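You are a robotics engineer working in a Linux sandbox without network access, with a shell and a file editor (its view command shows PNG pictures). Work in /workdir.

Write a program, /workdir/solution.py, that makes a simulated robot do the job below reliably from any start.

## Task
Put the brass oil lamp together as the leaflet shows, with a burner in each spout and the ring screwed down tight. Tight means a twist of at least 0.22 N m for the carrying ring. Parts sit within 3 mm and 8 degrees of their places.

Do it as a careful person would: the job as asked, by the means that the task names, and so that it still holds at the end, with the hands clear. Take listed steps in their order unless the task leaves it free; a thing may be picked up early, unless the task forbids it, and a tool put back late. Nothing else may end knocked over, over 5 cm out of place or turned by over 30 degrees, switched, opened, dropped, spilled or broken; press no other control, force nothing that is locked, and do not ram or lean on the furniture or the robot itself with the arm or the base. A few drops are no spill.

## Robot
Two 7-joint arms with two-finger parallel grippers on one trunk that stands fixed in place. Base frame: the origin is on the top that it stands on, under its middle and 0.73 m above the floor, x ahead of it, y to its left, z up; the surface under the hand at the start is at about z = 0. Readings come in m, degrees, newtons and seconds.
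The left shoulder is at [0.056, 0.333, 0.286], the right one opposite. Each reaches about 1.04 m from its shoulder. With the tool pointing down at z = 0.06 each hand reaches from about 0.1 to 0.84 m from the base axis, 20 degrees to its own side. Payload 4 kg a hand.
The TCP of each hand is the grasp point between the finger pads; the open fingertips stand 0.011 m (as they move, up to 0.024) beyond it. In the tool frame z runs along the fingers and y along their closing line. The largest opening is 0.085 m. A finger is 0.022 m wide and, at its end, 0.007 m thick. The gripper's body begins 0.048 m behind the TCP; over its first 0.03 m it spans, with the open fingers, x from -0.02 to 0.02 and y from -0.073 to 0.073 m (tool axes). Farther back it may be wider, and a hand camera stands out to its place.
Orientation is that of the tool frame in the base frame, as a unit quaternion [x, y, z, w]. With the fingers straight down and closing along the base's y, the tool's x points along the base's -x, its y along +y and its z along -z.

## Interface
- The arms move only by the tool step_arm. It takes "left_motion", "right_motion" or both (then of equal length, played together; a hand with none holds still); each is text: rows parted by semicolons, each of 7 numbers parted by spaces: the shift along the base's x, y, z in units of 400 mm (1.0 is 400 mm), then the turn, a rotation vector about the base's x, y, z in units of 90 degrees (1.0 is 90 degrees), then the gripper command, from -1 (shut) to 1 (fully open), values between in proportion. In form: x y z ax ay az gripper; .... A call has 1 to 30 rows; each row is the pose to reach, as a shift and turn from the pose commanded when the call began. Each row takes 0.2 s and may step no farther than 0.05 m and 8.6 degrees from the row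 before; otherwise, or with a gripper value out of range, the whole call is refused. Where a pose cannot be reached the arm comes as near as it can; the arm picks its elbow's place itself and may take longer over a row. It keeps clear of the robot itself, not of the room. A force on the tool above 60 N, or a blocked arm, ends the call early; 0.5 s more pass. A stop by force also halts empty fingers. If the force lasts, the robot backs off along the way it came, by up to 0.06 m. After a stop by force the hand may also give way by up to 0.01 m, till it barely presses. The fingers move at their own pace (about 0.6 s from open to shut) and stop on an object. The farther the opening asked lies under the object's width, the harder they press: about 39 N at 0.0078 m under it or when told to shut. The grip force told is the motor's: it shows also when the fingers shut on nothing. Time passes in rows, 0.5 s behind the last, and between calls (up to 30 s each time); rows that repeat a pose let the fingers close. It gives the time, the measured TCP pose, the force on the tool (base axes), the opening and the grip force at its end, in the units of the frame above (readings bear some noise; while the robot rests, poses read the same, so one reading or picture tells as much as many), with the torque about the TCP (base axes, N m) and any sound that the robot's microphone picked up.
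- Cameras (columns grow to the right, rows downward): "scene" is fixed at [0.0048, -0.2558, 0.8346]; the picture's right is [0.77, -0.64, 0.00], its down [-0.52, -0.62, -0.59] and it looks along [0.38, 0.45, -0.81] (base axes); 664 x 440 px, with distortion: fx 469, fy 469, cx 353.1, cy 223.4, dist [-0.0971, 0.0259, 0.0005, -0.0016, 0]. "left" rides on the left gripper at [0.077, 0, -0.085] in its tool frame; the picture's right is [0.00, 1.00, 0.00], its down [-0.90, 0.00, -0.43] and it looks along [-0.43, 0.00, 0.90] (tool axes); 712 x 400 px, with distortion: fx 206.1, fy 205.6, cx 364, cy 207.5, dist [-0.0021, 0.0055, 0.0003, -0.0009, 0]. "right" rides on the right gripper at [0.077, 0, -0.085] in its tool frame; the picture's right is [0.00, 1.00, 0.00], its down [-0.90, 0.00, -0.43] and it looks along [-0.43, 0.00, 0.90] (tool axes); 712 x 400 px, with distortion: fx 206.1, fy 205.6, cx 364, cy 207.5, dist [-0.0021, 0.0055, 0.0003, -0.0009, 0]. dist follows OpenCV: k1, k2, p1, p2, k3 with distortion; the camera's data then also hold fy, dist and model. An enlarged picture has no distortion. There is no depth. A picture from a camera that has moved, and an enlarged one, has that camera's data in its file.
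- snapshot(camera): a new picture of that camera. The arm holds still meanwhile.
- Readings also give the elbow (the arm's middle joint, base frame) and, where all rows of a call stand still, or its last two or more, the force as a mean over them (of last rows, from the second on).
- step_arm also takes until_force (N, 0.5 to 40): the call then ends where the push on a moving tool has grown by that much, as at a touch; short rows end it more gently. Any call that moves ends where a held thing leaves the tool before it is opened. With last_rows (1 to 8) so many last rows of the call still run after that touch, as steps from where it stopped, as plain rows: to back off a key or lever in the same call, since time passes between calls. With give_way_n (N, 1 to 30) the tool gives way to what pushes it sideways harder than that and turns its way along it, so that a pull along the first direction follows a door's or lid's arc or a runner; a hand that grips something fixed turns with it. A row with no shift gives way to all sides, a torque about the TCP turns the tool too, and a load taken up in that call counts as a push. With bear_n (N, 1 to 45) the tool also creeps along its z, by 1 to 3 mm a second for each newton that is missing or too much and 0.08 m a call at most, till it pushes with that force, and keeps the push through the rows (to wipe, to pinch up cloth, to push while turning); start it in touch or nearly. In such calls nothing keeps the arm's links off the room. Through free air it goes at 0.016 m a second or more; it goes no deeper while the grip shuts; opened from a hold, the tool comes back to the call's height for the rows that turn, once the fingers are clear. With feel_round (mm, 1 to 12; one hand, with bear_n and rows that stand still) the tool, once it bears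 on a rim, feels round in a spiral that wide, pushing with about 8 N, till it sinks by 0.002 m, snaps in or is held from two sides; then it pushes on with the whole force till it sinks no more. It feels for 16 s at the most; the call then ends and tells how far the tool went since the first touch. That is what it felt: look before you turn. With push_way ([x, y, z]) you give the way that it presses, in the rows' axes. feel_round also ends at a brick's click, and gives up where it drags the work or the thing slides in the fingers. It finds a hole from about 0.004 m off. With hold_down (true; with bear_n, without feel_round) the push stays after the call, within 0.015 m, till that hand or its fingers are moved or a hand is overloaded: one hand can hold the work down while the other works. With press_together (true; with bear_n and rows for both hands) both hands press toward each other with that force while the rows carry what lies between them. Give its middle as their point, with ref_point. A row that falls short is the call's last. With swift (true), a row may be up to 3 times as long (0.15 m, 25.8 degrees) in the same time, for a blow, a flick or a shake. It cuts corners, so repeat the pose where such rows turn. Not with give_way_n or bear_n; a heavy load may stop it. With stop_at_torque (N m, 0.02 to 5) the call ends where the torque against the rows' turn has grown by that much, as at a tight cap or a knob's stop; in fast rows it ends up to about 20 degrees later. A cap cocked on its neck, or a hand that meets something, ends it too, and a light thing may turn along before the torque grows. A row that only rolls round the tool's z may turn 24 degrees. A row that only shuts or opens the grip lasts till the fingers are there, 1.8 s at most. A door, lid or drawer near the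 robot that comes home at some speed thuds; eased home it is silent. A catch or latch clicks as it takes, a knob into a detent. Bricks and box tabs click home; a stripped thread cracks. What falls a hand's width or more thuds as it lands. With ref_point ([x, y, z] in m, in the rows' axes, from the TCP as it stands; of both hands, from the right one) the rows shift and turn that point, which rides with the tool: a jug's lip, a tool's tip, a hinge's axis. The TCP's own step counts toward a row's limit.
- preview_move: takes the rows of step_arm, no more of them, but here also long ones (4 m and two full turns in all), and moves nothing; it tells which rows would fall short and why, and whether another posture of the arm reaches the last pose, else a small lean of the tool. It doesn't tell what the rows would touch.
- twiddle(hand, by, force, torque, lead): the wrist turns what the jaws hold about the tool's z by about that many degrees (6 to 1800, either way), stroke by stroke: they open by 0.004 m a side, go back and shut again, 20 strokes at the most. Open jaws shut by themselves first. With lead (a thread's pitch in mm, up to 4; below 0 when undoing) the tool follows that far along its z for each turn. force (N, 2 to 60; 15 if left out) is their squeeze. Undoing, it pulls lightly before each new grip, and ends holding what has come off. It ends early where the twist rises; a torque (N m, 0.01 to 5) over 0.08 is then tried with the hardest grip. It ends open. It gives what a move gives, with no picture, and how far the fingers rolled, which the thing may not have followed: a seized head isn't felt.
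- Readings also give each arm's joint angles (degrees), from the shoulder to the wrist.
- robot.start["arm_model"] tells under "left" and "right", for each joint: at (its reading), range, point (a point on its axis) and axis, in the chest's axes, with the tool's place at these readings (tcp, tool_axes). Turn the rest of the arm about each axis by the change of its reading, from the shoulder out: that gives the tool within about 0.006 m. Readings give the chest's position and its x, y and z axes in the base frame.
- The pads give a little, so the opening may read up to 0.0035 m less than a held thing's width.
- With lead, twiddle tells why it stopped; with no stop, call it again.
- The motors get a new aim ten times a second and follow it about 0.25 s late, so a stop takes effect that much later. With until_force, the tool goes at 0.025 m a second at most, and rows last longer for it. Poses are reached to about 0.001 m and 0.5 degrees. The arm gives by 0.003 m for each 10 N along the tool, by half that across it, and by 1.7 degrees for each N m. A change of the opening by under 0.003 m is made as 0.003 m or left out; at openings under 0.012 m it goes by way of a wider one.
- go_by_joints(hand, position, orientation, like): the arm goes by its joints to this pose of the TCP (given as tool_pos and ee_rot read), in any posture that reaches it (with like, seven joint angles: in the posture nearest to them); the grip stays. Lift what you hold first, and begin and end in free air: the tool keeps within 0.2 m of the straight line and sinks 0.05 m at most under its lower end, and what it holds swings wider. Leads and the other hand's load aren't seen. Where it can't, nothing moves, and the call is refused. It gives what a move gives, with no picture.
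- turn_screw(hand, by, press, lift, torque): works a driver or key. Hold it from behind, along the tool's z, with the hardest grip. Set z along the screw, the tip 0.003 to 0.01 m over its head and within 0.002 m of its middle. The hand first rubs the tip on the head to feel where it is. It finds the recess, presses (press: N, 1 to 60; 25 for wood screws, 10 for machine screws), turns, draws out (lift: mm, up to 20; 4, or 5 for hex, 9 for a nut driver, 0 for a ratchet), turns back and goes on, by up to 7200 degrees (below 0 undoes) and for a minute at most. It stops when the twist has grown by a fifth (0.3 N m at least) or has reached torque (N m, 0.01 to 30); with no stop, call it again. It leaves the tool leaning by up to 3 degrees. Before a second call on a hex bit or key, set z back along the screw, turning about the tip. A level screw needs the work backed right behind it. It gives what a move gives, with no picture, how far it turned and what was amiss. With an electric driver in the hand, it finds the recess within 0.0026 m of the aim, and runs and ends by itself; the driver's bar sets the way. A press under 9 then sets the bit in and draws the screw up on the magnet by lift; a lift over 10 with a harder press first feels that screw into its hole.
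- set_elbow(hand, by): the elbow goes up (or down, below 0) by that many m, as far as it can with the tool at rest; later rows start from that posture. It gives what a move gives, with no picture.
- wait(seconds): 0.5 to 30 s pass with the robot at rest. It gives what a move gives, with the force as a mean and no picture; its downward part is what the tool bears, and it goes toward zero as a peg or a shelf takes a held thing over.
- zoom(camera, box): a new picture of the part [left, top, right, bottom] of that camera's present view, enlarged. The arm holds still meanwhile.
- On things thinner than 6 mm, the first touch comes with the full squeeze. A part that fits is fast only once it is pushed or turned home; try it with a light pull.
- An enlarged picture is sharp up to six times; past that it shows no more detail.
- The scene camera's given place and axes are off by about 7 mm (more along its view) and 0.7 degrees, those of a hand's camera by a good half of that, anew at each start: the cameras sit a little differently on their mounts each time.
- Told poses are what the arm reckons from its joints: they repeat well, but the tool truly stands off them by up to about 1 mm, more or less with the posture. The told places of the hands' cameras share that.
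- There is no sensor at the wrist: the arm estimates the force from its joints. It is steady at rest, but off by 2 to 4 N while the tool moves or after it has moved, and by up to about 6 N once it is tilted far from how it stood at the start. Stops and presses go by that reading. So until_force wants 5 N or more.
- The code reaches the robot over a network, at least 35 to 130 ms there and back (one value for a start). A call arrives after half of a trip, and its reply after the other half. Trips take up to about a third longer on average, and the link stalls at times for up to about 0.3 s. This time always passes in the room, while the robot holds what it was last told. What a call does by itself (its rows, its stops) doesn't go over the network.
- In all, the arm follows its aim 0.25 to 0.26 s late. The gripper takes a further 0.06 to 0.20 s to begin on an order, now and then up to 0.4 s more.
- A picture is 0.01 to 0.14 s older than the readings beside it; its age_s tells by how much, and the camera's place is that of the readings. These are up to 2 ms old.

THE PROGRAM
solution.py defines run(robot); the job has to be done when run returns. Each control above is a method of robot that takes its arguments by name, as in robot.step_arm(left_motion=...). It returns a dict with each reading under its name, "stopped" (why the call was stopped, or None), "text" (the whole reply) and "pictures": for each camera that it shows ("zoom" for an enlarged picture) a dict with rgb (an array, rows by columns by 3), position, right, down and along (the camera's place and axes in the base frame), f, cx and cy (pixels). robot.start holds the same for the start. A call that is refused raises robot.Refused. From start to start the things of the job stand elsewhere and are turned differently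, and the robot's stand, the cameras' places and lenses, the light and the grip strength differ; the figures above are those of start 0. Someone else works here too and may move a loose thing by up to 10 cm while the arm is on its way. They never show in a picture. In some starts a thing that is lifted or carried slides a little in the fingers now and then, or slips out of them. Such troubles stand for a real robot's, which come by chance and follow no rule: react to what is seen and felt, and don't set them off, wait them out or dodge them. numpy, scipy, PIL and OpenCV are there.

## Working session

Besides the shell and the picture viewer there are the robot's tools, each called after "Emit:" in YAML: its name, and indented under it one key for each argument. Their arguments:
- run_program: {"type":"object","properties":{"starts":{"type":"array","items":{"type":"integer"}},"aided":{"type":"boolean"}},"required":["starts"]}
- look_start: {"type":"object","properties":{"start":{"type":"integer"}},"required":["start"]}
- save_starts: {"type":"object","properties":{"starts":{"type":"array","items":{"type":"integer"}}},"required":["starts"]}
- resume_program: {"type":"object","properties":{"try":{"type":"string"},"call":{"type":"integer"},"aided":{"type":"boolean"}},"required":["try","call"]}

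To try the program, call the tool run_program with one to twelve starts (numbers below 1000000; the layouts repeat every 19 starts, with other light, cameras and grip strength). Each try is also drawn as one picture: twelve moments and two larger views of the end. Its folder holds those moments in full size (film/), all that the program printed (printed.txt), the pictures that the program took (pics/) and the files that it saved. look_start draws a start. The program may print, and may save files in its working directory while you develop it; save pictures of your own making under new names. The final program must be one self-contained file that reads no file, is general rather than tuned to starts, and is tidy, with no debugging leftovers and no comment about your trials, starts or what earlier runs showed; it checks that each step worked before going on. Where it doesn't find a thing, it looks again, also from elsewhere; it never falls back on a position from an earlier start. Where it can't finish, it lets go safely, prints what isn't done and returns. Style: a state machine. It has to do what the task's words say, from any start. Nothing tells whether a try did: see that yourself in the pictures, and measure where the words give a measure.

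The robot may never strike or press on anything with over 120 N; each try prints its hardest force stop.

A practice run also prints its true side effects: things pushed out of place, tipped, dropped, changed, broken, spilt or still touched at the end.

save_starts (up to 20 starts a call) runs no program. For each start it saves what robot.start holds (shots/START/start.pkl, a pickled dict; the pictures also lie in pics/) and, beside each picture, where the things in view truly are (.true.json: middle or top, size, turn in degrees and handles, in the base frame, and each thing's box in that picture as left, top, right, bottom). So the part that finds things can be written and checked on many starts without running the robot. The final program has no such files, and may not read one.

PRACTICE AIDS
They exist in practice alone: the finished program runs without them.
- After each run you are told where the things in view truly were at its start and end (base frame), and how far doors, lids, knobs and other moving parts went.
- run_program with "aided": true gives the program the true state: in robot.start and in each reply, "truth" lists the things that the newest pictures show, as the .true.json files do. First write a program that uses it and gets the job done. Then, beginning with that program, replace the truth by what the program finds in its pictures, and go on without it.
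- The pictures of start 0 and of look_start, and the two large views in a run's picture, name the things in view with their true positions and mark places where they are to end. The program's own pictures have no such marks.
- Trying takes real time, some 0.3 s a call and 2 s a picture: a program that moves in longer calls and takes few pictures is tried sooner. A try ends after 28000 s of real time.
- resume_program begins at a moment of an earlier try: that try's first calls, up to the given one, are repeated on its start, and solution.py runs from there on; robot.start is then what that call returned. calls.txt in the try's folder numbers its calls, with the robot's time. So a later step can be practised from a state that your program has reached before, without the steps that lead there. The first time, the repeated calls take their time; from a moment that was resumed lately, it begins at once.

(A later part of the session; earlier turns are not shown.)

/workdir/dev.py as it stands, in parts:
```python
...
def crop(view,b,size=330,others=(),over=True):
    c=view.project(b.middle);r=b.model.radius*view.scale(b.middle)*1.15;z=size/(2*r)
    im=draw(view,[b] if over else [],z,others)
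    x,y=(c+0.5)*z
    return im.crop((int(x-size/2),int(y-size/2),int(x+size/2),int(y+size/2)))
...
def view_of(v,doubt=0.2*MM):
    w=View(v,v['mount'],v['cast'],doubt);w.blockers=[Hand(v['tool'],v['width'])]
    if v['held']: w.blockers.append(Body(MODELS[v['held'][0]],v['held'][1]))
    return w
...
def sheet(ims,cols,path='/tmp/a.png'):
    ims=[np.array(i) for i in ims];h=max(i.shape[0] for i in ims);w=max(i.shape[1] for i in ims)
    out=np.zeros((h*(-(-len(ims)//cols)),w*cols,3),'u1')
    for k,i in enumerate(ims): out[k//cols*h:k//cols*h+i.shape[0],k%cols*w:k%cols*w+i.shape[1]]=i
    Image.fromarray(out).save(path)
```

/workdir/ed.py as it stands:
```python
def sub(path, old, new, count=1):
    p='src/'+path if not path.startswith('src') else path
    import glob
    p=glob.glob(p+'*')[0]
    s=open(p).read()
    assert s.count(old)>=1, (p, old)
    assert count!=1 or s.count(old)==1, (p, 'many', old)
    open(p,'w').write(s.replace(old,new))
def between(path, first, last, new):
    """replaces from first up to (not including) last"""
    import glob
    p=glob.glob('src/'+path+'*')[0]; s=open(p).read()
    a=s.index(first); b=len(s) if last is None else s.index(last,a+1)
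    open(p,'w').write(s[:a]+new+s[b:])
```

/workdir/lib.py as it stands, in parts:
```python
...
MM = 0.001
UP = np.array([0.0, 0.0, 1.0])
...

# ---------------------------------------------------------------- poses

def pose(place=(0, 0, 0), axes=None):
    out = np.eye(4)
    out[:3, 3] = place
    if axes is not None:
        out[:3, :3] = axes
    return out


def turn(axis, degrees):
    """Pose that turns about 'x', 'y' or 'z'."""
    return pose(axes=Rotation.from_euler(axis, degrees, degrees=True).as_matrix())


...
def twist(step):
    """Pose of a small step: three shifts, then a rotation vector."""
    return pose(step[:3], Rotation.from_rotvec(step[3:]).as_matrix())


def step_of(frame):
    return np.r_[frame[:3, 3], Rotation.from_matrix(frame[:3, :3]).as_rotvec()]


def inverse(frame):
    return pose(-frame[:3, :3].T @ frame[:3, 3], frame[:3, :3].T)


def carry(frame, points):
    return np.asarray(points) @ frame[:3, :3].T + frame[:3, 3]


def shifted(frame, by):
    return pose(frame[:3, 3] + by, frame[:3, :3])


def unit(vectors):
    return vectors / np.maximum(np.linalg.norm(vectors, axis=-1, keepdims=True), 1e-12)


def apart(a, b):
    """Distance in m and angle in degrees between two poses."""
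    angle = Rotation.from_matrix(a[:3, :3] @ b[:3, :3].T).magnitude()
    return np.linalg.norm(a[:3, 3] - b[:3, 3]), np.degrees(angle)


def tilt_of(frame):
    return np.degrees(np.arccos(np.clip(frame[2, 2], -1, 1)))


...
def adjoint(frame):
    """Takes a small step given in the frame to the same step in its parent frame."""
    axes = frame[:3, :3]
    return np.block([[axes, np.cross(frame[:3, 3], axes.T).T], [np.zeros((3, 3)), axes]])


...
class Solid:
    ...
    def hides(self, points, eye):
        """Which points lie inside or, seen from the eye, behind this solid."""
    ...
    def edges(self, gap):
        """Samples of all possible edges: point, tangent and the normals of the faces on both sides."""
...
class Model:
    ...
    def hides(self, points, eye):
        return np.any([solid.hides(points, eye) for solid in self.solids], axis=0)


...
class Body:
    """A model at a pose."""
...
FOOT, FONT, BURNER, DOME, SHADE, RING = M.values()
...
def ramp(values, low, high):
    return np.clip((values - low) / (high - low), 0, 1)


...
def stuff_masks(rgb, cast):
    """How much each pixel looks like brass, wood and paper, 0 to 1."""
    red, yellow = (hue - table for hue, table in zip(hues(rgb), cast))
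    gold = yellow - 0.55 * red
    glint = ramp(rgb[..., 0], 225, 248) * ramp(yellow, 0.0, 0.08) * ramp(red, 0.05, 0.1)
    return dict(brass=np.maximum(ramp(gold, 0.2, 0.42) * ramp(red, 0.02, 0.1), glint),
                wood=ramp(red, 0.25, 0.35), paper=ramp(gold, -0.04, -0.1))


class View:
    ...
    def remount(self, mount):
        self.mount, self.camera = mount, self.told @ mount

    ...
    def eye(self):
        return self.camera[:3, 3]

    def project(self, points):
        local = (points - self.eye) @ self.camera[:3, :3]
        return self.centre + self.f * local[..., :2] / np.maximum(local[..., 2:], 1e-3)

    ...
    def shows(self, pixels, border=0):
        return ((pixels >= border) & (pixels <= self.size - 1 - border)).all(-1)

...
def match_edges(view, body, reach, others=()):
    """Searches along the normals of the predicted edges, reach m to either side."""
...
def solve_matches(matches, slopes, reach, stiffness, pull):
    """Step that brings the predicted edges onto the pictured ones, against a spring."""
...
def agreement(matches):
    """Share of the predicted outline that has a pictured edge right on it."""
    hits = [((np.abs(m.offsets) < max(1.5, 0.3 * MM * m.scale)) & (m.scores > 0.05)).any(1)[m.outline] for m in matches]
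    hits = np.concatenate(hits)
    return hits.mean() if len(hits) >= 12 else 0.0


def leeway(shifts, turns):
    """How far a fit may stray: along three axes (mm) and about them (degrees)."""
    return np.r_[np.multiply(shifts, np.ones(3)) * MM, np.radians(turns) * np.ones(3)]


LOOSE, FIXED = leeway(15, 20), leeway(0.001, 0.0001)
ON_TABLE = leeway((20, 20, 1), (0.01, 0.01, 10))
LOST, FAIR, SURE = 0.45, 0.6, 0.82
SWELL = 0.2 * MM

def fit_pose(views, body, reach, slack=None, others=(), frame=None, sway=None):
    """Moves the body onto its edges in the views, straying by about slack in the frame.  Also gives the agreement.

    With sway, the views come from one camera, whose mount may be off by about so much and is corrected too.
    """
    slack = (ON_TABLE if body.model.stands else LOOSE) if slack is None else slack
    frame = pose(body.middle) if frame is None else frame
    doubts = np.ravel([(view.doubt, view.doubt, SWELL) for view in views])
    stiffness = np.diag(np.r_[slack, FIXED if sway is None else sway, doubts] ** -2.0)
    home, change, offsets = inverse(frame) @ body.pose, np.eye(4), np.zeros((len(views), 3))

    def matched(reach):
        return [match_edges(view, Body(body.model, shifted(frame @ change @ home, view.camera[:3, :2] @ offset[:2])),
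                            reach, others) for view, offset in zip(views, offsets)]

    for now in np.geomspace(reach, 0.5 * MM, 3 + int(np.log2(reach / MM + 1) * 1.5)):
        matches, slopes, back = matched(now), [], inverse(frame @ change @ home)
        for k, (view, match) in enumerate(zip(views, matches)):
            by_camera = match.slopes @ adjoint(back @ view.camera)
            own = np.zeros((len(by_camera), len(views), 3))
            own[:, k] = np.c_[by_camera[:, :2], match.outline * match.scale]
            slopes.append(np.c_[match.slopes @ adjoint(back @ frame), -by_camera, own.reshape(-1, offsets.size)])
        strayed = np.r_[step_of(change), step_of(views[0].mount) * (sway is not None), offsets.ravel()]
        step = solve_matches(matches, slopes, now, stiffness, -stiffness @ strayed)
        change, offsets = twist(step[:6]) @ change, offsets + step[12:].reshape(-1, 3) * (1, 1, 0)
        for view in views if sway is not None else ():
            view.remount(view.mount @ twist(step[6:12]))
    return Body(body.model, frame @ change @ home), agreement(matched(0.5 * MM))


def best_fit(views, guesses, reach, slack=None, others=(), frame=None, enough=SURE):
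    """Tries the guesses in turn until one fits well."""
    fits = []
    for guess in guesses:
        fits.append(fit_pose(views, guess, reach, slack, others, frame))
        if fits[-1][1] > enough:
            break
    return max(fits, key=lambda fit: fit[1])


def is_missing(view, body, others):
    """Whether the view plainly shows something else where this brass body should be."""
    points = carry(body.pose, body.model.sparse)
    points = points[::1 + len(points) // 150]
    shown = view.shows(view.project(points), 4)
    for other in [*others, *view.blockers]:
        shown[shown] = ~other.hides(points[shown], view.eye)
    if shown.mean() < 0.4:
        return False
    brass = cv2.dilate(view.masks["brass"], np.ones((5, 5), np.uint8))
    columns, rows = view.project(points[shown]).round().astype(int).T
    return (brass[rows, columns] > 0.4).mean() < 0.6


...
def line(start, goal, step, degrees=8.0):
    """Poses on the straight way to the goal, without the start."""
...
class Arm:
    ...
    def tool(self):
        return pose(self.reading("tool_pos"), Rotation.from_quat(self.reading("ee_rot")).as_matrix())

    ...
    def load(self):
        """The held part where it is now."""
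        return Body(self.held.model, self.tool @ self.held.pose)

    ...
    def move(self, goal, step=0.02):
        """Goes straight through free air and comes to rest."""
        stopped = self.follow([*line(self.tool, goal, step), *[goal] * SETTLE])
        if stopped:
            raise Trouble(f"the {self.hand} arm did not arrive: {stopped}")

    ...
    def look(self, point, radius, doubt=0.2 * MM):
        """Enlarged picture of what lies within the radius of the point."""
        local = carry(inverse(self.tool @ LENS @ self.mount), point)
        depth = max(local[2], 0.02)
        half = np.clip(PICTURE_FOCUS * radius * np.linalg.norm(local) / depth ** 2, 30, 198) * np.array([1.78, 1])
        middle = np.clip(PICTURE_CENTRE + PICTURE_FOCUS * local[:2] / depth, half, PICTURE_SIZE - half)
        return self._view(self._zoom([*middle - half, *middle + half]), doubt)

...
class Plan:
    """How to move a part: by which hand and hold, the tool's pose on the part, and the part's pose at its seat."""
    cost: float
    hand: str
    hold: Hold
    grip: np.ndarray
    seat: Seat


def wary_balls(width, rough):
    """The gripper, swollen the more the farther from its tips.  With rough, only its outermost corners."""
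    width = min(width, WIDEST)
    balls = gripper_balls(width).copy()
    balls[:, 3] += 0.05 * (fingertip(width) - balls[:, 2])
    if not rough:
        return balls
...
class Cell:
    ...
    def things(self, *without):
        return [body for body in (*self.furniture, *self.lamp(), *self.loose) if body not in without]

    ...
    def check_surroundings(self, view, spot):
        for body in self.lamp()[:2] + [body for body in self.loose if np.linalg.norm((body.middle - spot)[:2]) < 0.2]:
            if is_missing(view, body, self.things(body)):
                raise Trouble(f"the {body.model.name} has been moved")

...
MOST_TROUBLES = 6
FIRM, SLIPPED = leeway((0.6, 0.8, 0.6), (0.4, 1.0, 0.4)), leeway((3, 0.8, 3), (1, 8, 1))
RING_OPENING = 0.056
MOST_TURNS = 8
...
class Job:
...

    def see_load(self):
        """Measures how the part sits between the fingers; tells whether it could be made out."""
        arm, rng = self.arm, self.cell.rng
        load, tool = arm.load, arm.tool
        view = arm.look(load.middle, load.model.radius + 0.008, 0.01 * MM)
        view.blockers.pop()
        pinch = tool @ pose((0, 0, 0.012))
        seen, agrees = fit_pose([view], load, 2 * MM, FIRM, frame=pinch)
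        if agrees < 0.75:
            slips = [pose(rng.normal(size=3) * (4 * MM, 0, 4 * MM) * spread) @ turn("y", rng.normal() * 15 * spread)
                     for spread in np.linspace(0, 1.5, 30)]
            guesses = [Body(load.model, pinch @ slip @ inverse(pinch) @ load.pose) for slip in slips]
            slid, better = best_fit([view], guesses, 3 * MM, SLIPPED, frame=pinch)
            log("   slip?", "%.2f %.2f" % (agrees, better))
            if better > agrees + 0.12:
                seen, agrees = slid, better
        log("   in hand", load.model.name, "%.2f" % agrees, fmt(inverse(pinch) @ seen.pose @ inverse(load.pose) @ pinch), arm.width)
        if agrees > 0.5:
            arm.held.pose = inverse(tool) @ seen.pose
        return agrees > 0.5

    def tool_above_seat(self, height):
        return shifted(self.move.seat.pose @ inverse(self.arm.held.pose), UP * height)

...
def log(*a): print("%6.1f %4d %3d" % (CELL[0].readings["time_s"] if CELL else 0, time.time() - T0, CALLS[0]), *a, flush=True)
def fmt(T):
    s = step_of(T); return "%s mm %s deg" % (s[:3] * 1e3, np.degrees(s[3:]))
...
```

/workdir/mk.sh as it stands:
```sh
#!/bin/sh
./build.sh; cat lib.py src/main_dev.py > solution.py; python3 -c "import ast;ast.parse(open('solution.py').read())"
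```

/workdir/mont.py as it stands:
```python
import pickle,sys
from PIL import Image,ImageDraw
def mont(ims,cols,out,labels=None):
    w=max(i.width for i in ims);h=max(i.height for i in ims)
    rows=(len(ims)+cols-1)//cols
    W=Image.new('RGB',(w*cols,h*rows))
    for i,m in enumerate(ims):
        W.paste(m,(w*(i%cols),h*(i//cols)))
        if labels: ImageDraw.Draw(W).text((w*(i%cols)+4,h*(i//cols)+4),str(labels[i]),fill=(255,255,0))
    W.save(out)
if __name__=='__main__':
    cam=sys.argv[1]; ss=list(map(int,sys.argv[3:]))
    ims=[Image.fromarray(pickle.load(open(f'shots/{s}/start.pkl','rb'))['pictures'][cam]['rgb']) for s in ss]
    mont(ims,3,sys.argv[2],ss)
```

View /tmp/a.png

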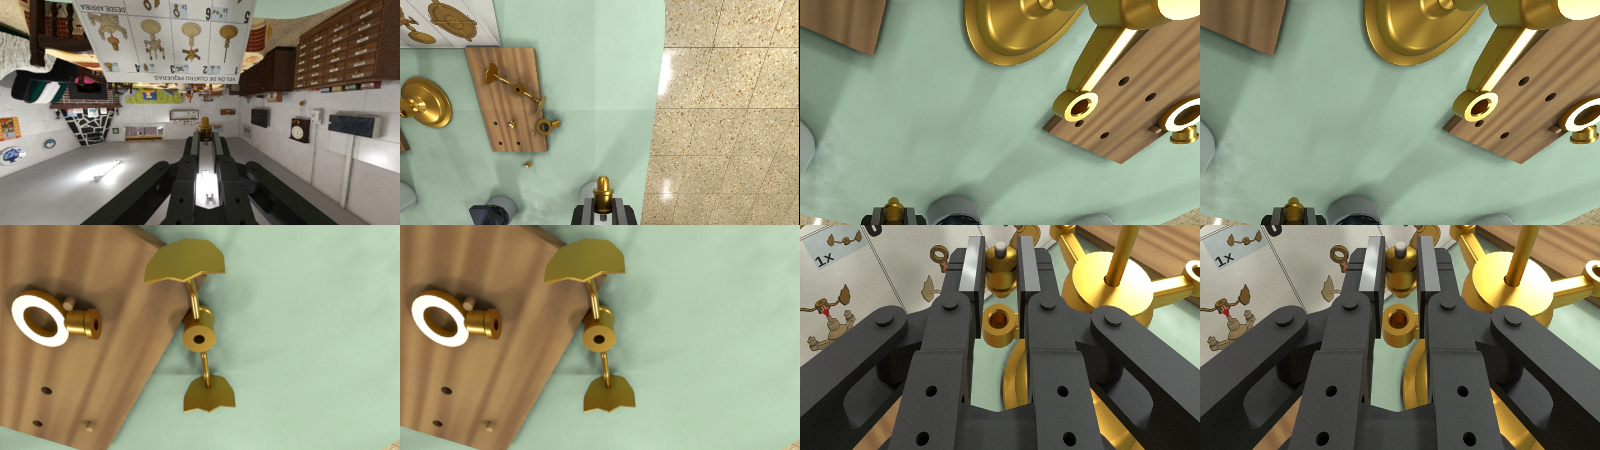

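```bash
cd /workdir; cat > p1.py <<'E'
from ed import *
sub('m3','''    glint = ramp(rgb[..., 0], 225, 248) * ramp(yellow, 0.0, 0.08) * ramp(red, 0.05, 0.1)
''','''    glint = np.maximum(ramp(rgb[..., 0], 225, 248) * ramp(yellow, 0.0, 0.08) * ramp(red, 0.05, 0.1),
                       ramp(rgb[..., :2].min(-1), 238, 250))
''')
between('m3','def fit_pose','def best_fit','''def fit_pose(views, body, reach, slack=None, others=(), frame=None, sway=None):
    """Moves the body onto its edges in the views, straying by about slack in the frame.  Also gives the agreement.

    Each view may show the body a little aside, a little larger or smaller, and with swollen edges.
    With sway, the views come from one camera, whose mount may be off by about so much and is corrected too.
    """
    slack = (ON_TABLE if body.model.stands else LOOSE) if slack is None else slack
    frame = pose(body.middle) if frame is None else frame
    ways = [np.c_[view.camera[:3, :2], (body.middle - view.eye) / body.model.radius] for view in views]
    doubts = np.ravel([(view.doubt, view.doubt, SWELL, SWELL) for view in views])
    stiffness = np.diag(np.r_[slack, FIXED if sway is None else sway, doubts] ** -2.0)
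    home, change, offsets = inverse(frame) @ body.pose, np.eye(4), np.zeros((len(views), 4))

    def matched(reach):
        return [match_edges(view, Body(body.model, shifted(frame @ change @ home, way @ offset[:3])), reach, others)
                for view, way, offset in zip(views, ways, offsets)]

    for now in np.geomspace(reach, 0.5 * MM, 3 + int(np.log2(reach / MM + 1) * 1.5)):
        matches, slopes, back = matched(now), [], inverse(frame @ change @ home)
        for k, (view, match) in enumerate(zip(views, matches)):
            own = np.zeros((len(match.slopes), len(views), 4))
            own[:, k] = np.c_[match.slopes[:, :3] @ back[:3, :3] @ ways[k], match.outline * match.scale]
            slopes.append(np.c_[match.slopes @ adjoint(back @ frame), -match.slopes @ adjoint(back @ view.camera),
                                own.reshape(-1, offsets.size)])
        strayed = np.r_[step_of(change), step_of(views[0].mount) * (sway is not None), offsets.ravel()]
        step = solve_matches(matches, slopes, now, stiffness, -stiffness @ strayed)
        change, offsets = twist(step[:6]) @ change, offsets + step[12:].reshape(-1, 4) * (1, 1, 1, 0)
        for view in views if sway is not None else ():
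            view.remount(view.mount @ twist(step[6:12]))
    return Body(body.model, frame @ change @ home), agreement(matched(0.5 * MM))


''')
E
cp lib.py lib_old.py; python3 p1.py; ./mk.sh
cat > t4.py <<'E'
import sys
from dev import *
import lib, lib_old
FIRM=lib.FIRM
for run in ['029_start3','029_start4','029_start9','029_start15']:
    V=load(run)
    for k,v in enumerate(V):
        if not v['held'] or v['name'] not in('PICK','AIM'): continue
        w=view_of(v,0.01*MM);load_=w.blockers.pop()
        if np.linalg.norm(w.project(load_.middle)-w.size/2)>150 or v['f']<300 or (load_.model is BURNER and v['f']<900): continue
        if k+1<len(V) and V[k+1]['name']=='AIM' and v['name']=='AIM' and np.allclose(V[k+1]['tool'],v['tool'],atol=1e-3): continue
        pinch=v['tool']@pose((0,0,0.012));out=[]
        for L in (lib_old,lib):
            s,a=L.fit_pose([w],load_,2*MM,FIRM,frame=pinch)
            out.append('%.2f %s'%(a,step_of(inverse(pinch)@s.pose@inverse(load_.pose)@pinch)[:3]*1e3))
        if load_.model is BURNER or '-a' in sys.argv: print(run[9:],k,v['name'],load_.model.name,*out)
E
python3 t4.py
```

```text
3 34 PICK burner 0.90 [-0.15  0.79 -0.04] 0.91 [-0.12  0.79 -0.05]
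3 39 AIM burner 0.87 [ 0.65 -0.13  0.54] 0.87 [ 0.65 -0.13  0.54]
3 48 PICK burner 0.96 [ 0.04 -0.03 -0.05] 0.97 [ 0.02 -0.03 -0.02]
3 50 AIM burner 0.99 [ 0.17 -0.15 -0.05] 0.98 [ 0.13 -0.15  0.01]
3 72 PICK burner 0.78 [-0.16  0.25 -0.06] 0.76 [-0.17  0.24 -0.07]
3 74 AIM burner 0.81 [-0.16 -0.01 -0.06] 0.83 [-0.15 -0.01 -0.07]
3 82 PICK burner 0.90 [-0.45 -0.14 -0.15] 0.90 [-0.41 -0.15 -0.21]
3 84 AIM burner 0.91 [-0.31  0.17 -0.04] 0.90 [-0.26  0.18 -0.1 ]
3 92 PICK burner 0.80 [-0.21  0.07  0.38] 0.87 [-0.08  0.06  0.16]
3 104 AIM burner 0.46 [-0.48 -0.16  0.08] 0.54 [-0.49 -0.11 -0.02]
3 116 AIM burner 0.59 [-0.13 -0.58 -0.09] 0.59 [-0.13 -0.58 -0.09]
4 36 PICK burner 0.89 [-0.11  0.23 -0.06] 0.88 [-0.11  0.24 -0.06]
4 41 AIM burner 0.85 [-0.27  0.15 -0.13] 0.85 [-0.26  0.16 -0.15]
4 50 PICK burner 0.91 [0.47 0.19 0.46] 0.91 [0.48 0.19 0.44]
4 55 AIM burner 0.86 [-0.14  0.38 -0.03] 0.87 [-0.14  0.37 -0.05]
4 62 PICK burner 0.85 [0.03 0.7  0.21] 0.81 [0.1  0.71 0.26]
4 74 AIM burner 0.92 [ 0.14 -1.22  0.12] 0.92 [ 0.15 -1.23  0.12]
4 83 PICK burner 0.71 [ 0.05 -0.16  0.27] 0.71 [ 0.1  -0.15  0.26]
4 88 AIM burner 0.76 [-0.38  0.83 -0.11] 0.80 [-0.37  0.83 -0.15]
9 36 PICK burner 0.89 [0.56 0.3  0.14] 0.99 [0.54 0.29 0.18]
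9 38 AIM burner 0.85 [0.02 0.21 0.03] 0.85 [-0.01  0.21  0.05]
9 46 PICK burner 0.75 [-0.07 -0.37  0.03] 0.73 [-0.06 -0.37  0.02]
9 51 AIM burner 0.67 [ 0.97 -1.51  0.55] 0.67 [ 0.92 -1.48  0.54]
9 60 PICK burner 0.78 [0.   0.34 0.15] 0.79 [0.02 0.33 0.11]
9 65 AIM burner 0.85 [-0.22  0.16  0.  ] 0.83 [-0.23  0.15 -0.05]
9 74 PICK burner 0.78 [0.17 0.13 0.15] 0.78 [0.17 0.13 0.14]
9 79 AIM burner 0.78 [ 0.21 -0.61  0.16] 0.77 [ 0.22 -0.62  0.16]
9 86 PICK burner 0.84 [-0.66  0.14 -0.32] 0.86 [-0.66  0.14 -0.33]
9 91 AIM burner 0.84 [ 0.04 -0.72  0.13] 0.86 [ 0.05 -0.73  0.11]
15 38 PICK burner 0.86 [-0.19  0.99 -0.09] 0.86 [-0.18  0.99 -0.11]
15 40 AIM burner 0.91 [-0.49  0.04 -0.27] 0.90 [-0.46  0.03 -0.3 ]
15 46 PICK burner 0.61 [0.26 0.57 0.37] 0.71 [0.27 0.58 0.4 ]
15 51 AIM burner 0.89 [-0.57 -0.69 -0.33] 0.87 [-0.49 -0.67 -0.2 ]
15 60 PICK burner 0.81 [-0.48 -0.32 -0.29] 0.82 [-0.46 -0.33 -0.31]
15 65 AIM burner 0.83 [0.43 1.39 0.32] 0.83 [0.44 1.38 0.33]
15 74 PICK burner 1.00 [-0.05 -0.03 -0.03] 1.00 [-0.05 -0.03 -0.03]
15 79 AIM burner 0.98 [-0.77  1.18 -0.61] 0.98 [-0.77  1.18 -0.61]
15 88 PICK burner 1.00 [-0.38 -0.11 -0.23] 1.00 [-0.38 -0.11 -0.25]
15 93 AIM burner 1.00 [-0.22 -0.51 -0.07] 1.00 [-0.21 -0.52 -0.08]
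```

```bash
cd /workdir; cat > t5.py <<'E'
from dev import *
ims=[];ims2=[]
for run,k in [('029_start3',104),('029_start9',46),('029_start9',51),('029_start15',46),('029_start4',83)]:
    v=load(run)[k]
    w=view_of(v,0.01*MM);l=w.blockers.pop();pinch=v['tool']@pose((0,0,0.012))
    s,a=fit_pose([w],l,2*MM,FIRM,frame=pinch)
    ims.append(crop(w,s,380));
    w.rgb=np.dstack([w.masks['brass']*200]*3);ims2.append(crop(w,s,380))
sheet(ims+ims2,5)
E
python3 t5.py
```

```text
(no output)
```

View /tmp/a.png

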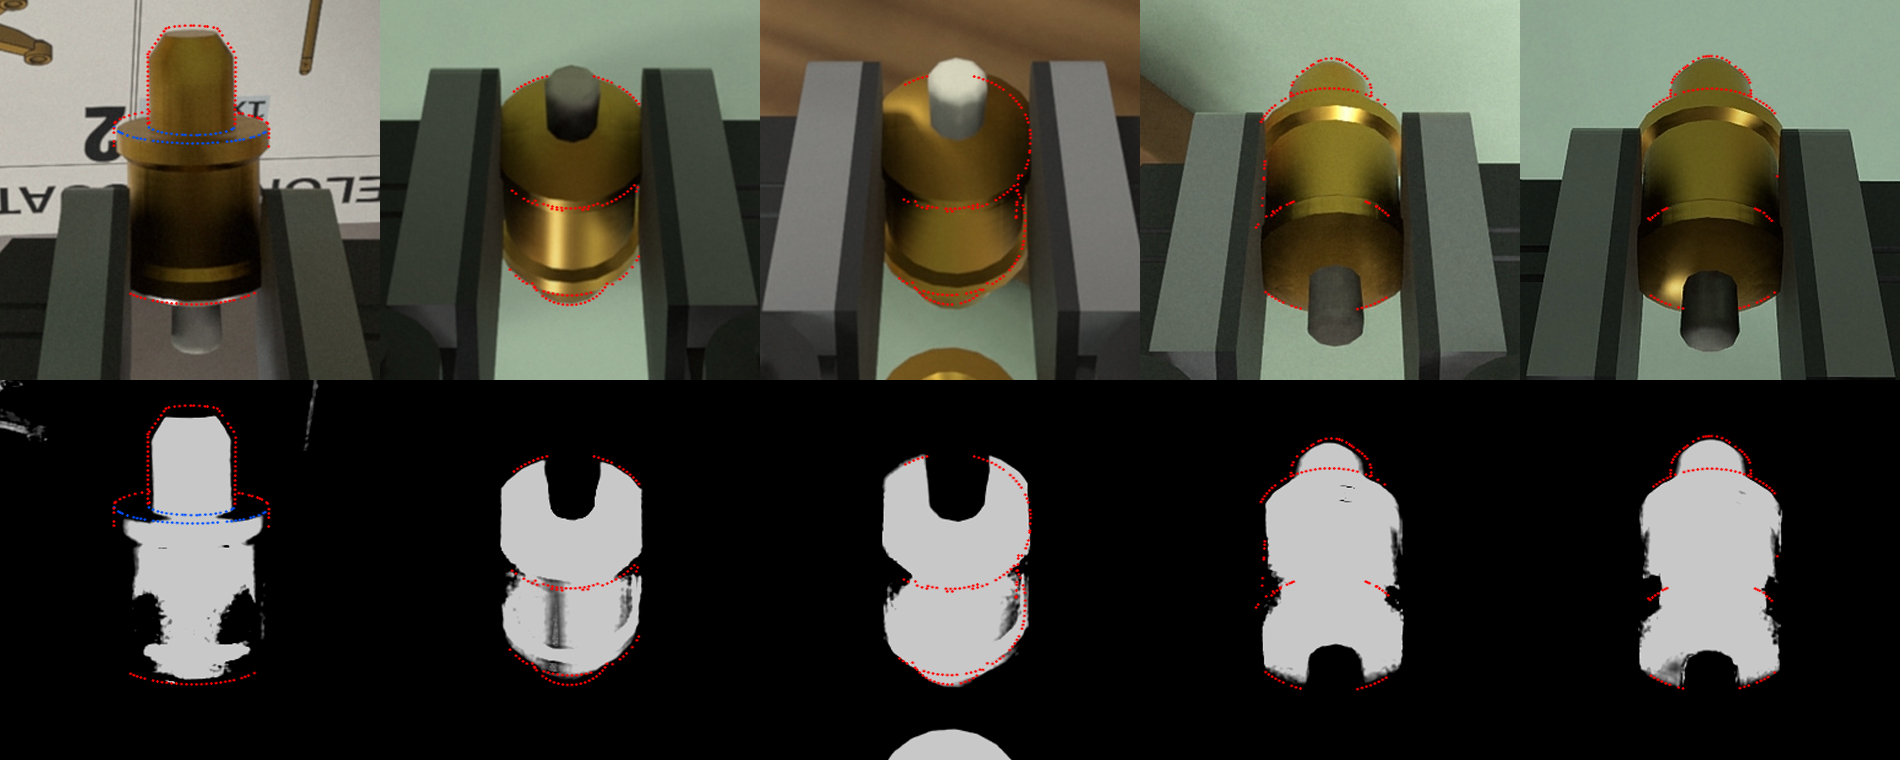

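```bash
cd /workdir; cat > t6.py <<'E'
from dev import *
for run,ks in [('029_start3',(34,39,48,50,92,104,116)),('029_start9',(46,51,60,65,74,79)),('029_start15',(46,51,60,65))]:
    V=load(run)
    for k in ks:
        v=V[k];l=Body(BURNER,v['held'][1])
        c=[t for t in v['truth'] if 'burner' in t['name'] and 'board' not in t['name']]
        t=min(c,key=lambda t:np.linalg.norm(np.array(t['centre'])-l.middle))
        d=(np.array(t['centre'])-l.middle)
        print(run[9:],k,v['hand'],'truth-est world',d*1e3,'tool',v['tool'][:3,:3].T@d*1e3,'tilt',t['tilt'],round(tilt_of(l.pose),1),'mount',v['mount'][:3,3]*1e3)
E
python3 t6.py
```

```text
3 34 right truth-est world [ 0.87  0.1  -1.53] tool [0.41 0.87 1.47] tilt 90 90.0 mount [-3.39 -1.01 -0.63]
3 39 right truth-est world [0.54 0.81 0.21] tool [0.46 0.56 0.69] tilt 1 0.3 mount [-3.39 -1.01 -0.63]
3 48 right truth-est world [ 0.78 -0.94 -0.86] tool [ 1.15 -0.74  0.61] tilt 90 90.1 mount [-3.39 -1.01 -0.63]
3 50 right truth-est world [ 0.7  0.2 -1.2] tool [ 0.9  -0.36  1.02] tilt 90 90.2 mount [-3.39 -1.01 -0.63]
3 92 right truth-est world [ 0.5   0.77 -1.81] tool [ 0.23 -0.17  2.01] tilt 90 90.4 mount [-3.39 -1.01 -0.63]
3 104 right truth-est world [2.35 0.41 0.81] tool [-1.47  0.15  2.04] tilt 1 0.3 mount [-3.39 -1.01 -0.63]
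3 116 right truth-est world [-3.   -0.74 -0.87] tool [ 1.85 -0.41 -2.59] tilt 3 0.1 mount [-3.39 -1.01 -0.63]
9 46 right truth-est world [ 0.56  0.75 -1.34] tool [1.3  0.13 0.99] tilt 90 90.2 mount [-0.36  2.41 -5.11]
9 51 right truth-est world [ 1.22 -2.35  5.93] tool [ 4.9   0.08 -4.26] tilt 1 0.3 mount [-0.36  2.41 -5.11]
9 60 left truth-est world [-0.58  1.35 -0.98] tool [-1.26  0.46  1.14] tilt 1 0.1 mount [1.64 4.15 9.09]
9 65 left truth-est world [ 0.04  1.07 -0.54] tool [-0.9  -0.47  0.65] tilt 1 0.1 mount [1.64 4.15 9.09]
9 74 left truth-est world [-0.31  0.04 -0.34] tool [ 0.3  -0.07  0.34] tilt 0 0.2 mount [1.64 4.15 9.09]
9 79 left truth-est world [-0.05 -0.53  0.12] tool [-0.04 -0.53 -0.12] tilt 0 0.1 mount [1.64 4.15 9.09]
15 46 right truth-est world [0.05 0.23 0.05] tool [-0.12 -0.21 -0.02] tilt 1 0.4 mount [  1.79  -1.77 -11.12]
15 51 right truth-est world [-0.64  1.02  0.6 ] tool [-0.09 -1.2  -0.6 ] tilt 1 0.2 mount [  1.79  -1.77 -11.12]
15 60 right truth-est world [ 0.54 -0.01  0.81] tool [-0.64  0.23 -0.7 ] tilt 90 90.2 mount [  1.79  -1.77 -11.12]
15 65 right truth-est world [-0.97  0.52 -0.44] tool [-0.66  0.31 -0.94] tilt 1 0.3 mount [  1.79  -1.77 -11.12]
```

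```bash
cd /workdir; cat > p2.py <<'E'
from ed import *
between('m3','def is_missing','# ------','''def fit_load(view, load, pinch, rng):
    """Fits a held part, which may have slid down or swung about the pinch, whose y is the closing line."""
    seen, agrees = fit_pose([view], load, 2 * MM, FIRM, frame=pinch)
    if agrees > 0.75:
        return seen, agrees
    frame = pinch @ turn("y", np.degrees(np.arctan2(-pinch[2, 0], -pinch[2, 2])))
    slips = [pose((rng.normal() * MM, 0, spread * rng.uniform(-3, 16) * MM)) @ turn("y", spread * rng.normal() * 18)
             for spread in np.linspace(0.3, 1, 40)]
    slid, better = best_fit([view], [Body(load.model, frame @ slip @ inverse(frame) @ load.pose) for slip in slips],
                            3 * MM, SLIPPED, frame=frame)
    before, after = (carry(body.pose, load.model.sparse) for body in (seen, slid))
    shown = np.linalg.norm(np.cross(after - before, unit(before - view.eye)), axis=1).max()
    log("   slip?", "%.2f %.2f shown %.1f" % (agrees, better, shown * 1e3))
    return (slid, better) if better > max(agrees + 0.15, FAIR) and shown > 1.5 * MM else (seen, agrees)


def brass_share(views, body, others):
    """How much of the body shows as brass, where it has nothing before it and no other brass behind; nan if unseen."""
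    points = carry(body.pose, body.model.sparse)
    points, hits = points[::1 + len(points) // 150], []
    for view in views:
        shown = view.shows(view.project(points), 4)
        for other in [*others, *view.blockers]:
            beyond = 2 if other in others and other.model.stuff == "brass" else 1
            shown[shown] = ~other.hides(view.eye + beyond * (points[shown] - view.eye), view.eye)
        columns, rows = view.project(points[shown]).round().astype(int).T
        hits += list(cv2.dilate(view.masks["brass"], np.ones((5, 5), np.uint8))[rows, columns] > 0.4)
    return np.mean(hits) if len(hits) > 0.3 * len(points) else np.nan


''')
sub('m3','''LOST, FAIR, SURE''','''FIRM, SLIPPED = leeway((0.6, 0.8, 0.6), (0.4, 1.0, 0.4)), leeway((0.7, 0.8, 4), (1, 8, 1))
LOST, FAIR, SURE''')
sub('m7','''FIRM, SLIPPED = leeway((0.6, 0.8, 0.6), (0.4, 1.0, 0.4)), leeway((3, 0.8, 3), (1, 8, 1))
''','')
sub('m6','if is_missing(view, body, self.things(body)):','if brass_share([view], body, self.things(body)) < 0.55:')
between('m7','    def see_load','    def tool_above_seat','''    def see_load(self):
        """Measures how the part sits between the fingers; tells whether it could be made out."""
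        arm, load = self.arm, self.arm.load
        view = arm.look(load.middle, load.model.radius + 0.008, 0.01 * MM)
        view.blockers.pop()
        pinch = pose(carry(load.pose, self.move.pinch), arm.tool[:3, :3])
        seen, agrees = fit_load(view, load, pinch, self.cell.rng)
        log("   in hand", load.model.name, "%.2f" % agrees, fmt(inverse(pinch) @ seen.pose @ inverse(load.pose) @ pinch), arm.width)
        if agrees > LOST:
            arm.held.pose = inverse(arm.tool) @ seen.pose
        return agrees > LOST

''')
sub('m5','''    seat: Seat


def wary''','''    seat: Seat

    @property
    def pinch(self):
        """Where the pads bear on the part, in its frame."""
        return np.add(self.hold.start, self.hold.end) * MM / 2


def wary''')
E
python3 p2.py; ./mk.sh
cat > t7.py <<'E'
import sys,time
from dev import *
import lib
lib.log=lambda *a:None
rng=np.random.default_rng(1)
res={}
for run in ['029_start3','029_start4','029_start9','029_start15']:
    V=load(run)
    for k,v in enumerate(V):
        if not v['held'] or v['name'] not in('PICK','AIM'): continue
        w=view_of(v,0.01*MM);l=w.blockers.pop()
        if np.linalg.norm(w.project(l.middle)-w.size/2)>150 or v['f']<300 or (l.model is BURNER and v['f']<900): continue
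        if k+1<len(V) and V[k+1]['name']=='AIM' and v['name']=='AIM' and np.allclose(V[k+1]['tool'],v['tool'],atol=1e-3): continue
        if run=='029_start3' and k>110 or (run,k)==('029_start9',51): continue
        pinch=v['tool']@pose((0,0,0.012))
        true,a0=fit_load(w,l,pinch,rng)
        out=[]
        for drop,ang in ((3,0),(8,0),(0,8),(4,-20)):
            wrong=Body(l.model,shifted(pinch@turn('y',ang)@inverse(pinch)@true.pose,(UP-pinch[2,1]*pinch[:3,1])*drop*MM))
            p2=pose(carry(wrong.pose@inverse(true.pose),pinch[:3,3]),pinch[:3,:3])
            t=time.time();s,a=fit_load(w,wrong,p2,rng)
            base=np.linalg.norm((s.pose-true.pose)[:3,3]);ax=np.degrees(np.arccos(min(1,s.pose[:3,2]@true.pose[:3,2])))
            out.append('%.2f %4.1fmm %4.1f°%s'%(a,base*1e3,ax,'*' if a>LOST and (base>2*MM or ax>3) else ' '))
        print(run[9:].ljust(2),str(k).ljust(3),l.model.name[:6].ljust(6),'%.2f'%a0,'%.1f'%(apart(true.pose,l.pose)[0]*1e3),'|',' | '.join(out),'%.1fs'%(time.time()-t))
E
python3 t7.py | awk 'NR%2==0'
```

```text
3  39  burner 0.87 1.0 | 0.90  2.4mm  0.4°* | 0.88  1.1mm  0.4°  | 0.91  0.7mm  0.3°  | 0.85  0.9mm  1.6°  0.3s
3  50  burner 0.98 0.2 | 0.97  2.0mm  0.1°  | 0.98  0.8mm  0.0°  | 0.84  2.2mm  4.5°* | 0.98  0.3mm  0.1°  0.1s
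3  74  burner 0.83 0.2 | 0.83  2.0mm  0.8°* | 0.88  1.5mm  0.8°  | 0.84  0.8mm  0.4°  | 0.83  2.8mm  0.4°* 0.2s
3  84  burner 0.90 0.3 | 0.87  2.3mm  0.3°* | 0.91  0.5mm  0.2°  | 0.65  2.9mm  6.2°* | 0.91  1.3mm  0.1°  0.1s
3  104 burner 0.54 0.5 | 0.69 12.6mm 25.5°* | 0.49  7.8mm  0.0°* | 0.62  4.8mm  6.5°* | 0.64 12.7mm 20.0°* 1.4s
4  41  burner 0.85 0.3 | 0.85  2.4mm  0.6°* | 0.72  8.4mm  0.4°* | 0.80  2.5mm  7.0°* | 0.85  1.1mm  3.8°* 0.4s
4  55  burner 0.87 0.4 | 0.87  2.3mm  0.2°* | 0.71  7.9mm  0.5°* | 0.83  2.4mm  6.4°* | 0.89  0.2mm  0.8°  0.1s
4  74  burner 0.92 1.3 | 0.53  2.4mm  0.4°* | 0.90  0.8mm  0.2°  | 0.71  3.5mm  8.0°* | 0.90  0.6mm  0.5°  0.3s
4  88  burner 0.80 1.0 | 0.68  2.1mm  0.5°* | 0.84  1.2mm  0.4°  | 0.82  0.6mm  0.3°  | 0.82  0.9mm  0.3°  0.4s
4  98  dome   0.97 0.8 | 0.97  1.8mm  0.4°  | 0.97  0.8mm  0.2°  | 0.96  0.3mm  0.1°  | 0.95  2.1mm  0.5°* 0.3s
4  106 shade  0.97 1.2 | 0.95  0.3mm  0.8°  | 0.97  0.0mm  0.2°  | 0.88  1.2mm  3.2°* | 0.96  0.5mm  0.3°  0.1s
4  120 ring   0.92 1.3 | 0.93  1.2mm  0.1°  | 0.93  0.6mm  0.1°  | 0.93  0.4mm  0.1°  | 0.93  0.8mm  0.1°  0.1s
4  135 ring   0.97 2.5 | 0.98  2.3mm  0.2°* | 0.97  1.0mm  0.1°  | 0.63  1.3mm  2.8°  | 0.97  1.1mm  0.1°  0.1s
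4  144 ring   0.91 2.1 | 0.83  2.9mm  0.8°* | 0.91  2.8mm  0.3°* | 0.90  4.5mm  0.8°* | 0.87  5.6mm  0.6°* 0.8s
9  38  burner 0.85 0.2 | 0.95  2.6mm  0.6°* | 0.72  6.9mm  1.9°* | 0.69  1.9mm  6.5°* | 0.86  1.8mm  0.4°  0.5s
9  60  burner 0.79 0.3 | 0.82  2.1mm  0.3°* | 0.83  0.1mm  0.4°  | 0.82  0.8mm  0.4°  | 0.83  1.7mm  1.2°  0.5s
9  74  burner 0.78 0.3 | 0.79  2.4mm  0.2°* | 0.88  1.2mm  2.3°  | 0.77  2.5mm  6.9°* | 0.83  2.5mm  0.7°* 1.1s
9  86  burner 0.86 0.7 | 0.69  2.4mm  0.6°* | 0.83  0.8mm  0.7°  | 0.86  2.0mm  0.6°  | 0.84  1.8mm  0.6°  0.2s
9  99  dome   0.98 1.2 | 0.97  1.7mm  0.3°  | 0.98  0.2mm  0.2°  | 0.98  0.8mm  0.2°  | 0.98  0.1mm  0.2°  0.1s
9  109 shade  0.87 0.4 | 0.84  2.0mm  0.6°  | 0.87  0.6mm  0.2°  | 0.88  0.6mm  0.2°  | 0.83  0.5mm  0.3°  1.8s
9  122 ring   0.91 0.1 | 0.93  1.5mm  0.7°  | 0.92  0.9mm  0.4°  | 0.93  0.6mm  1.6°  | 0.92  0.8mm  0.4°  0.1s
9  129 ring   0.94 0.4 | 0.94  0.5mm  0.1°  | 0.94  0.8mm  0.1°  | 0.92  0.4mm  0.6°  | 0.94  1.2mm  0.2°  0.1s
9  137 ring   0.88 0.9 | 0.88  2.8mm  0.5°* | 0.91  0.2mm  0.5°  | 0.93  3.6mm  0.2°* | 0.96  2.8mm  0.6°* 0.4s
15 38  burner 0.86 1.0 | 0.84  2.3mm  0.5°* | 0.84  0.3mm  0.2°  | 0.80  2.3mm  7.9°* | 0.86  0.8mm  0.2°  0.1s
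15 46  burner 0.71 0.8 | 0.64  2.2mm  0.6°* | 0.79  3.1mm  0.8°* | 0.79  2.6mm  0.7°* | 0.79  2.9mm  0.7°* 1.3s
15 60  burner 0.82 0.7 | 0.89  1.5mm  1.5°  | 0.83  1.6mm  2.3°  | 0.80  1.8mm  6.3°* | 0.89  1.0mm  1.3°  0.3s
15 74  burner 1.00 0.0 | 1.00  2.9mm  0.0°* | 1.00  3.4mm  6.0°* | 1.00  1.8mm  0.1°  | 1.00  4.6mm 10.3°* 0.1s
15 88  burner 1.00 0.1 | 0.96  2.8mm  0.3°* | 0.26  7.5mm  0.2°  | 0.99  1.6mm  0.2°  | 1.00  5.1mm 11.2°* 0.1s
15 99  dome   0.97 0.8 | 0.69  0.9mm  0.4°  | 0.94  1.3mm  0.2°  | 0.93  1.4mm  0.2°  | 0.85  0.7mm  0.4°  0.2s
15 104 dome   0.99 2.2 | 0.98  1.7mm  0.6°  | 0.98  0.3mm  0.4°  | 0.98  0.3mm  0.4°  | 0.87  0.6mm  0.1°  0.1s
15 114 shade  0.88 0.8 | 0.85  2.0mm  0.8°* | 0.88  1.3mm  0.5°  | 0.89  0.3mm  0.2°  | 0.84  0.8mm  0.3°  0.5s
15 125 ring   0.87 1.9 | 0.86  0.9mm  0.3°  | 0.87  0.4mm  0.1°  | 0.88  1.1mm  0.5°  | 0.87  0.6mm  0.0°  0.3s
15 135 ring   0.92 2.0 | 0.89  2.9mm  0.7°* | 0.93  0.2mm  0.7°  | 0.84  3.6mm  1.9°* | 0.86  3.1mm  2.0°* 1.0s
```

```bash
cd /workdir; cat > t8.py <<'E'
import sys,time
from dev import *
import lib
lib.log=lambda *a:None
rng=np.random.default_rng(1)
pairs=[]
for run in ['029_start3','029_start4','029_start9','029_start15']:
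    V=load(run);ref=None
    for k,v in enumerate(V):
        if not v['held'] or v['name'] not in('PICK','AIM'): continue
        w=view_of(v,0.01*MM);l=w.blockers.pop()
        if np.linalg.norm(w.project(l.middle)-w.size/2)>150 or v['f']<300 or (l.model is BURNER and v['f']<900): continue
        if k+1<len(V) and V[k+1]['name']=='AIM' and v['name']=='AIM' and np.allclose(V[k+1]['tool'],v['tool'],atol=1e-3): continue
        pinch=v['tool']@pose((0,0,0.012))
        if v['name']=='PICK':
            s,a=fit_pose([w],l,2*MM,FIRM,frame=pinch);ref=(inverse(w.told)@s.pose,a)
        else:
            b=Body(l.model,w.told@ref[0]);s,a=fit_pose([w],b,2*MM,FIRM,frame=pinch);s0,a0=fit_pose([w],b,0.6*MM,leeway(0.05,0.05),frame=pinch)
            print(run[9:],k,l.model.name,'ref %.2f fixed %.2f firm %.2f'%(ref[1],a0,a),fmt(inverse(pinch)@s.pose@inverse(b.pose)@pinch))
            pairs.append((run,k,w,b,pinch,ref[1]))
pickle.dump([(r,k,b.pose,p,a) for r,k,w,b,p,a in pairs],open('/tmp/pairs.pkl','wb'))
E
python3 t8.py
```

```text
3 39 burner ref 0.91 fixed 0.89 firm 0.87 [-0.    0.03  0.03] mm [0.02 0.03 0.07] deg
3 50 burner ref 0.97 fixed 0.97 firm 0.98 [ 0.02 -0.01 -0.02] mm [ 0.   -0.08 -0.  ] deg
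3 74 burner ref 0.76 fixed 0.82 firm 0.80 [-0.02  0.01  0.03] mm [-0.   -0.08 -0.02] deg
3 84 burner ref 0.90 fixed 0.91 firm 0.91 [-0.05  0.01  0.04] mm [0.   0.28 0.01] deg
3 104 burner ref 0.87 fixed 0.13 firm 0.52 [ 0.07 -0.4   0.26] mm [ 0.05  0.09 -0.11] deg
3 116 burner ref 0.87 fixed 0.16 firm 0.48 [-0.01 -0.82  0.38] mm [ 0.06 -0.67 -0.08] deg
4 41 burner ref 0.88 fixed 0.84 firm 0.87 [-0.01  0.04  0.  ] mm [ 0.1  -0.01 -0.  ] deg
4 55 burner ref 0.91 fixed 0.89 firm 0.86 [-0.02  0.03  0.06] mm [ 0.05 -0.11  0.  ] deg
4 74 burner ref 0.81 fixed 0.83 firm 0.89 [-0.19 -0.02 -0.07] mm [-0.03 -0.16  0.01] deg
4 88 burner ref 0.71 fixed 0.80 firm 0.77 [-0.13 -0.05  0.02] mm [-0.07  0.34  0.02] deg
4 98 dome ref 0.97 fixed 0.96 firm 0.96 [-0.02 -0.01 -0.  ] mm [-0.02 -0.03  0.  ] deg
4 100 dome ref 0.97 fixed 0.98 firm 0.98 [-0.01 -0.01  0.01] mm [-0.02 -0.02  0.  ] deg
4 111 shade holder ref 0.97 fixed 0.92 firm 0.92 [-0.16  0.08 -0.1 ] mm [0.11 0.16 0.07] deg
4 135 ring ref 0.88 fixed 0.97 firm 0.97 [-0.04  0.05  0.01] mm [ 0.15 -0.05  0.27] deg
4 144 ring ref 0.91 fixed 0.90 firm 0.94 [ 0.17 -0.01  0.16] mm [ 0.06 -0.17  0.02] deg
9 38 burner ref 0.99 fixed 0.90 firm 0.84 [-0.05 -0.02 -0.01] mm [ 0.01 -0.45 -0.02] deg
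9 51 burner ref 0.73 fixed 0.75 firm 0.75 [ 0.   -0.18  0.03] mm [0.04 0.03 0.11] deg
9 65 burner ref 0.79 fixed 0.82 firm 0.86 [-0.06  0.03  0.07] mm [ 0.06  0.04 -0.01] deg
9 79 burner ref 0.78 fixed 0.79 firm 0.76 [0.04 0.01 0.04] mm [ 0.01 -0.27  0.  ] deg
9 91 burner ref 0.86 fixed 0.83 firm 0.84 [0.08 0.15 0.12] mm [ 0.02  0.2  -0.01] deg
9 103 dome ref 0.98 fixed 0.94 firm 0.94 [ 0.07  0.05 -0.04] mm [-0.15  0.06  0.  ] deg
9 113 shade holder ref 0.87 fixed 0.42 firm 0.75 [0.91 0.16 0.63] mm [ 0.05  0.52 -1.23] deg
9 124 ring ref 0.91 fixed 0.92 firm 0.91 [ 0.01 -0.05 -0.01] mm [-0.08 -0.01 -0.32] deg
9 131 ring ref 0.94 fixed 0.96 firm 0.96 [ 0.02  0.02 -0.03] mm [ 0.08  0.05 -0.07] deg
9 141 ring ref 0.88 fixed 0.89 firm 0.90 [-0.13  0.07 -0.04] mm [-0.07  0.18 -0.03] deg
15 40 burner ref 0.86 fixed 0.92 firm 0.91 [ 0.14 -0.05  0.12] mm [ 0.    0.02 -0.01] deg
15 51 burner ref 0.71 fixed 0.82 firm 0.87 [-0.21  0.11 -0.07] mm [ 0.18  0.   -0.05] deg
15 65 burner ref 0.82 fixed 0.83 firm 0.82 [0.11 0.2  0.06] mm [-0.   -0.22  0.04] deg
15 79 burner ref 1.00 fixed 0.98 firm 0.98 [0.01 0.04 0.02] mm [0.02 0.03 0.01] deg
15 93 burner ref 1.00 fixed 0.84 firm 1.00 [-0.23  0.01 -0.09] mm [ 0.   -0.32 -0.  ] deg
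15 102 dome ref 0.97 fixed 0.37 firm 1.00 [-0.63 -0.13  0.24] mm [0.02 3.83 0.04] deg
15 104 dome ref 0.97 fixed 0.45 firm 0.99 [-0.71 -0.07  0.19] mm [-0.02  3.8  -0.05] deg
15 114 shade holder ref 0.79 fixed 0.83 firm 0.87 [ 0.09 -0.05 -0.28] mm [0.04 0.25 0.04] deg
15 125 ring ref 0.94 fixed 0.87 firm 0.87 [-0.07  0.03  0.05] mm [ 0.05  0.02 -0.01] deg
15 135 ring ref 0.94 fixed 0.93 firm 0.93 [-0.12  0.04 -0.07] mm [-0.11  0.11  0.02] deg
```

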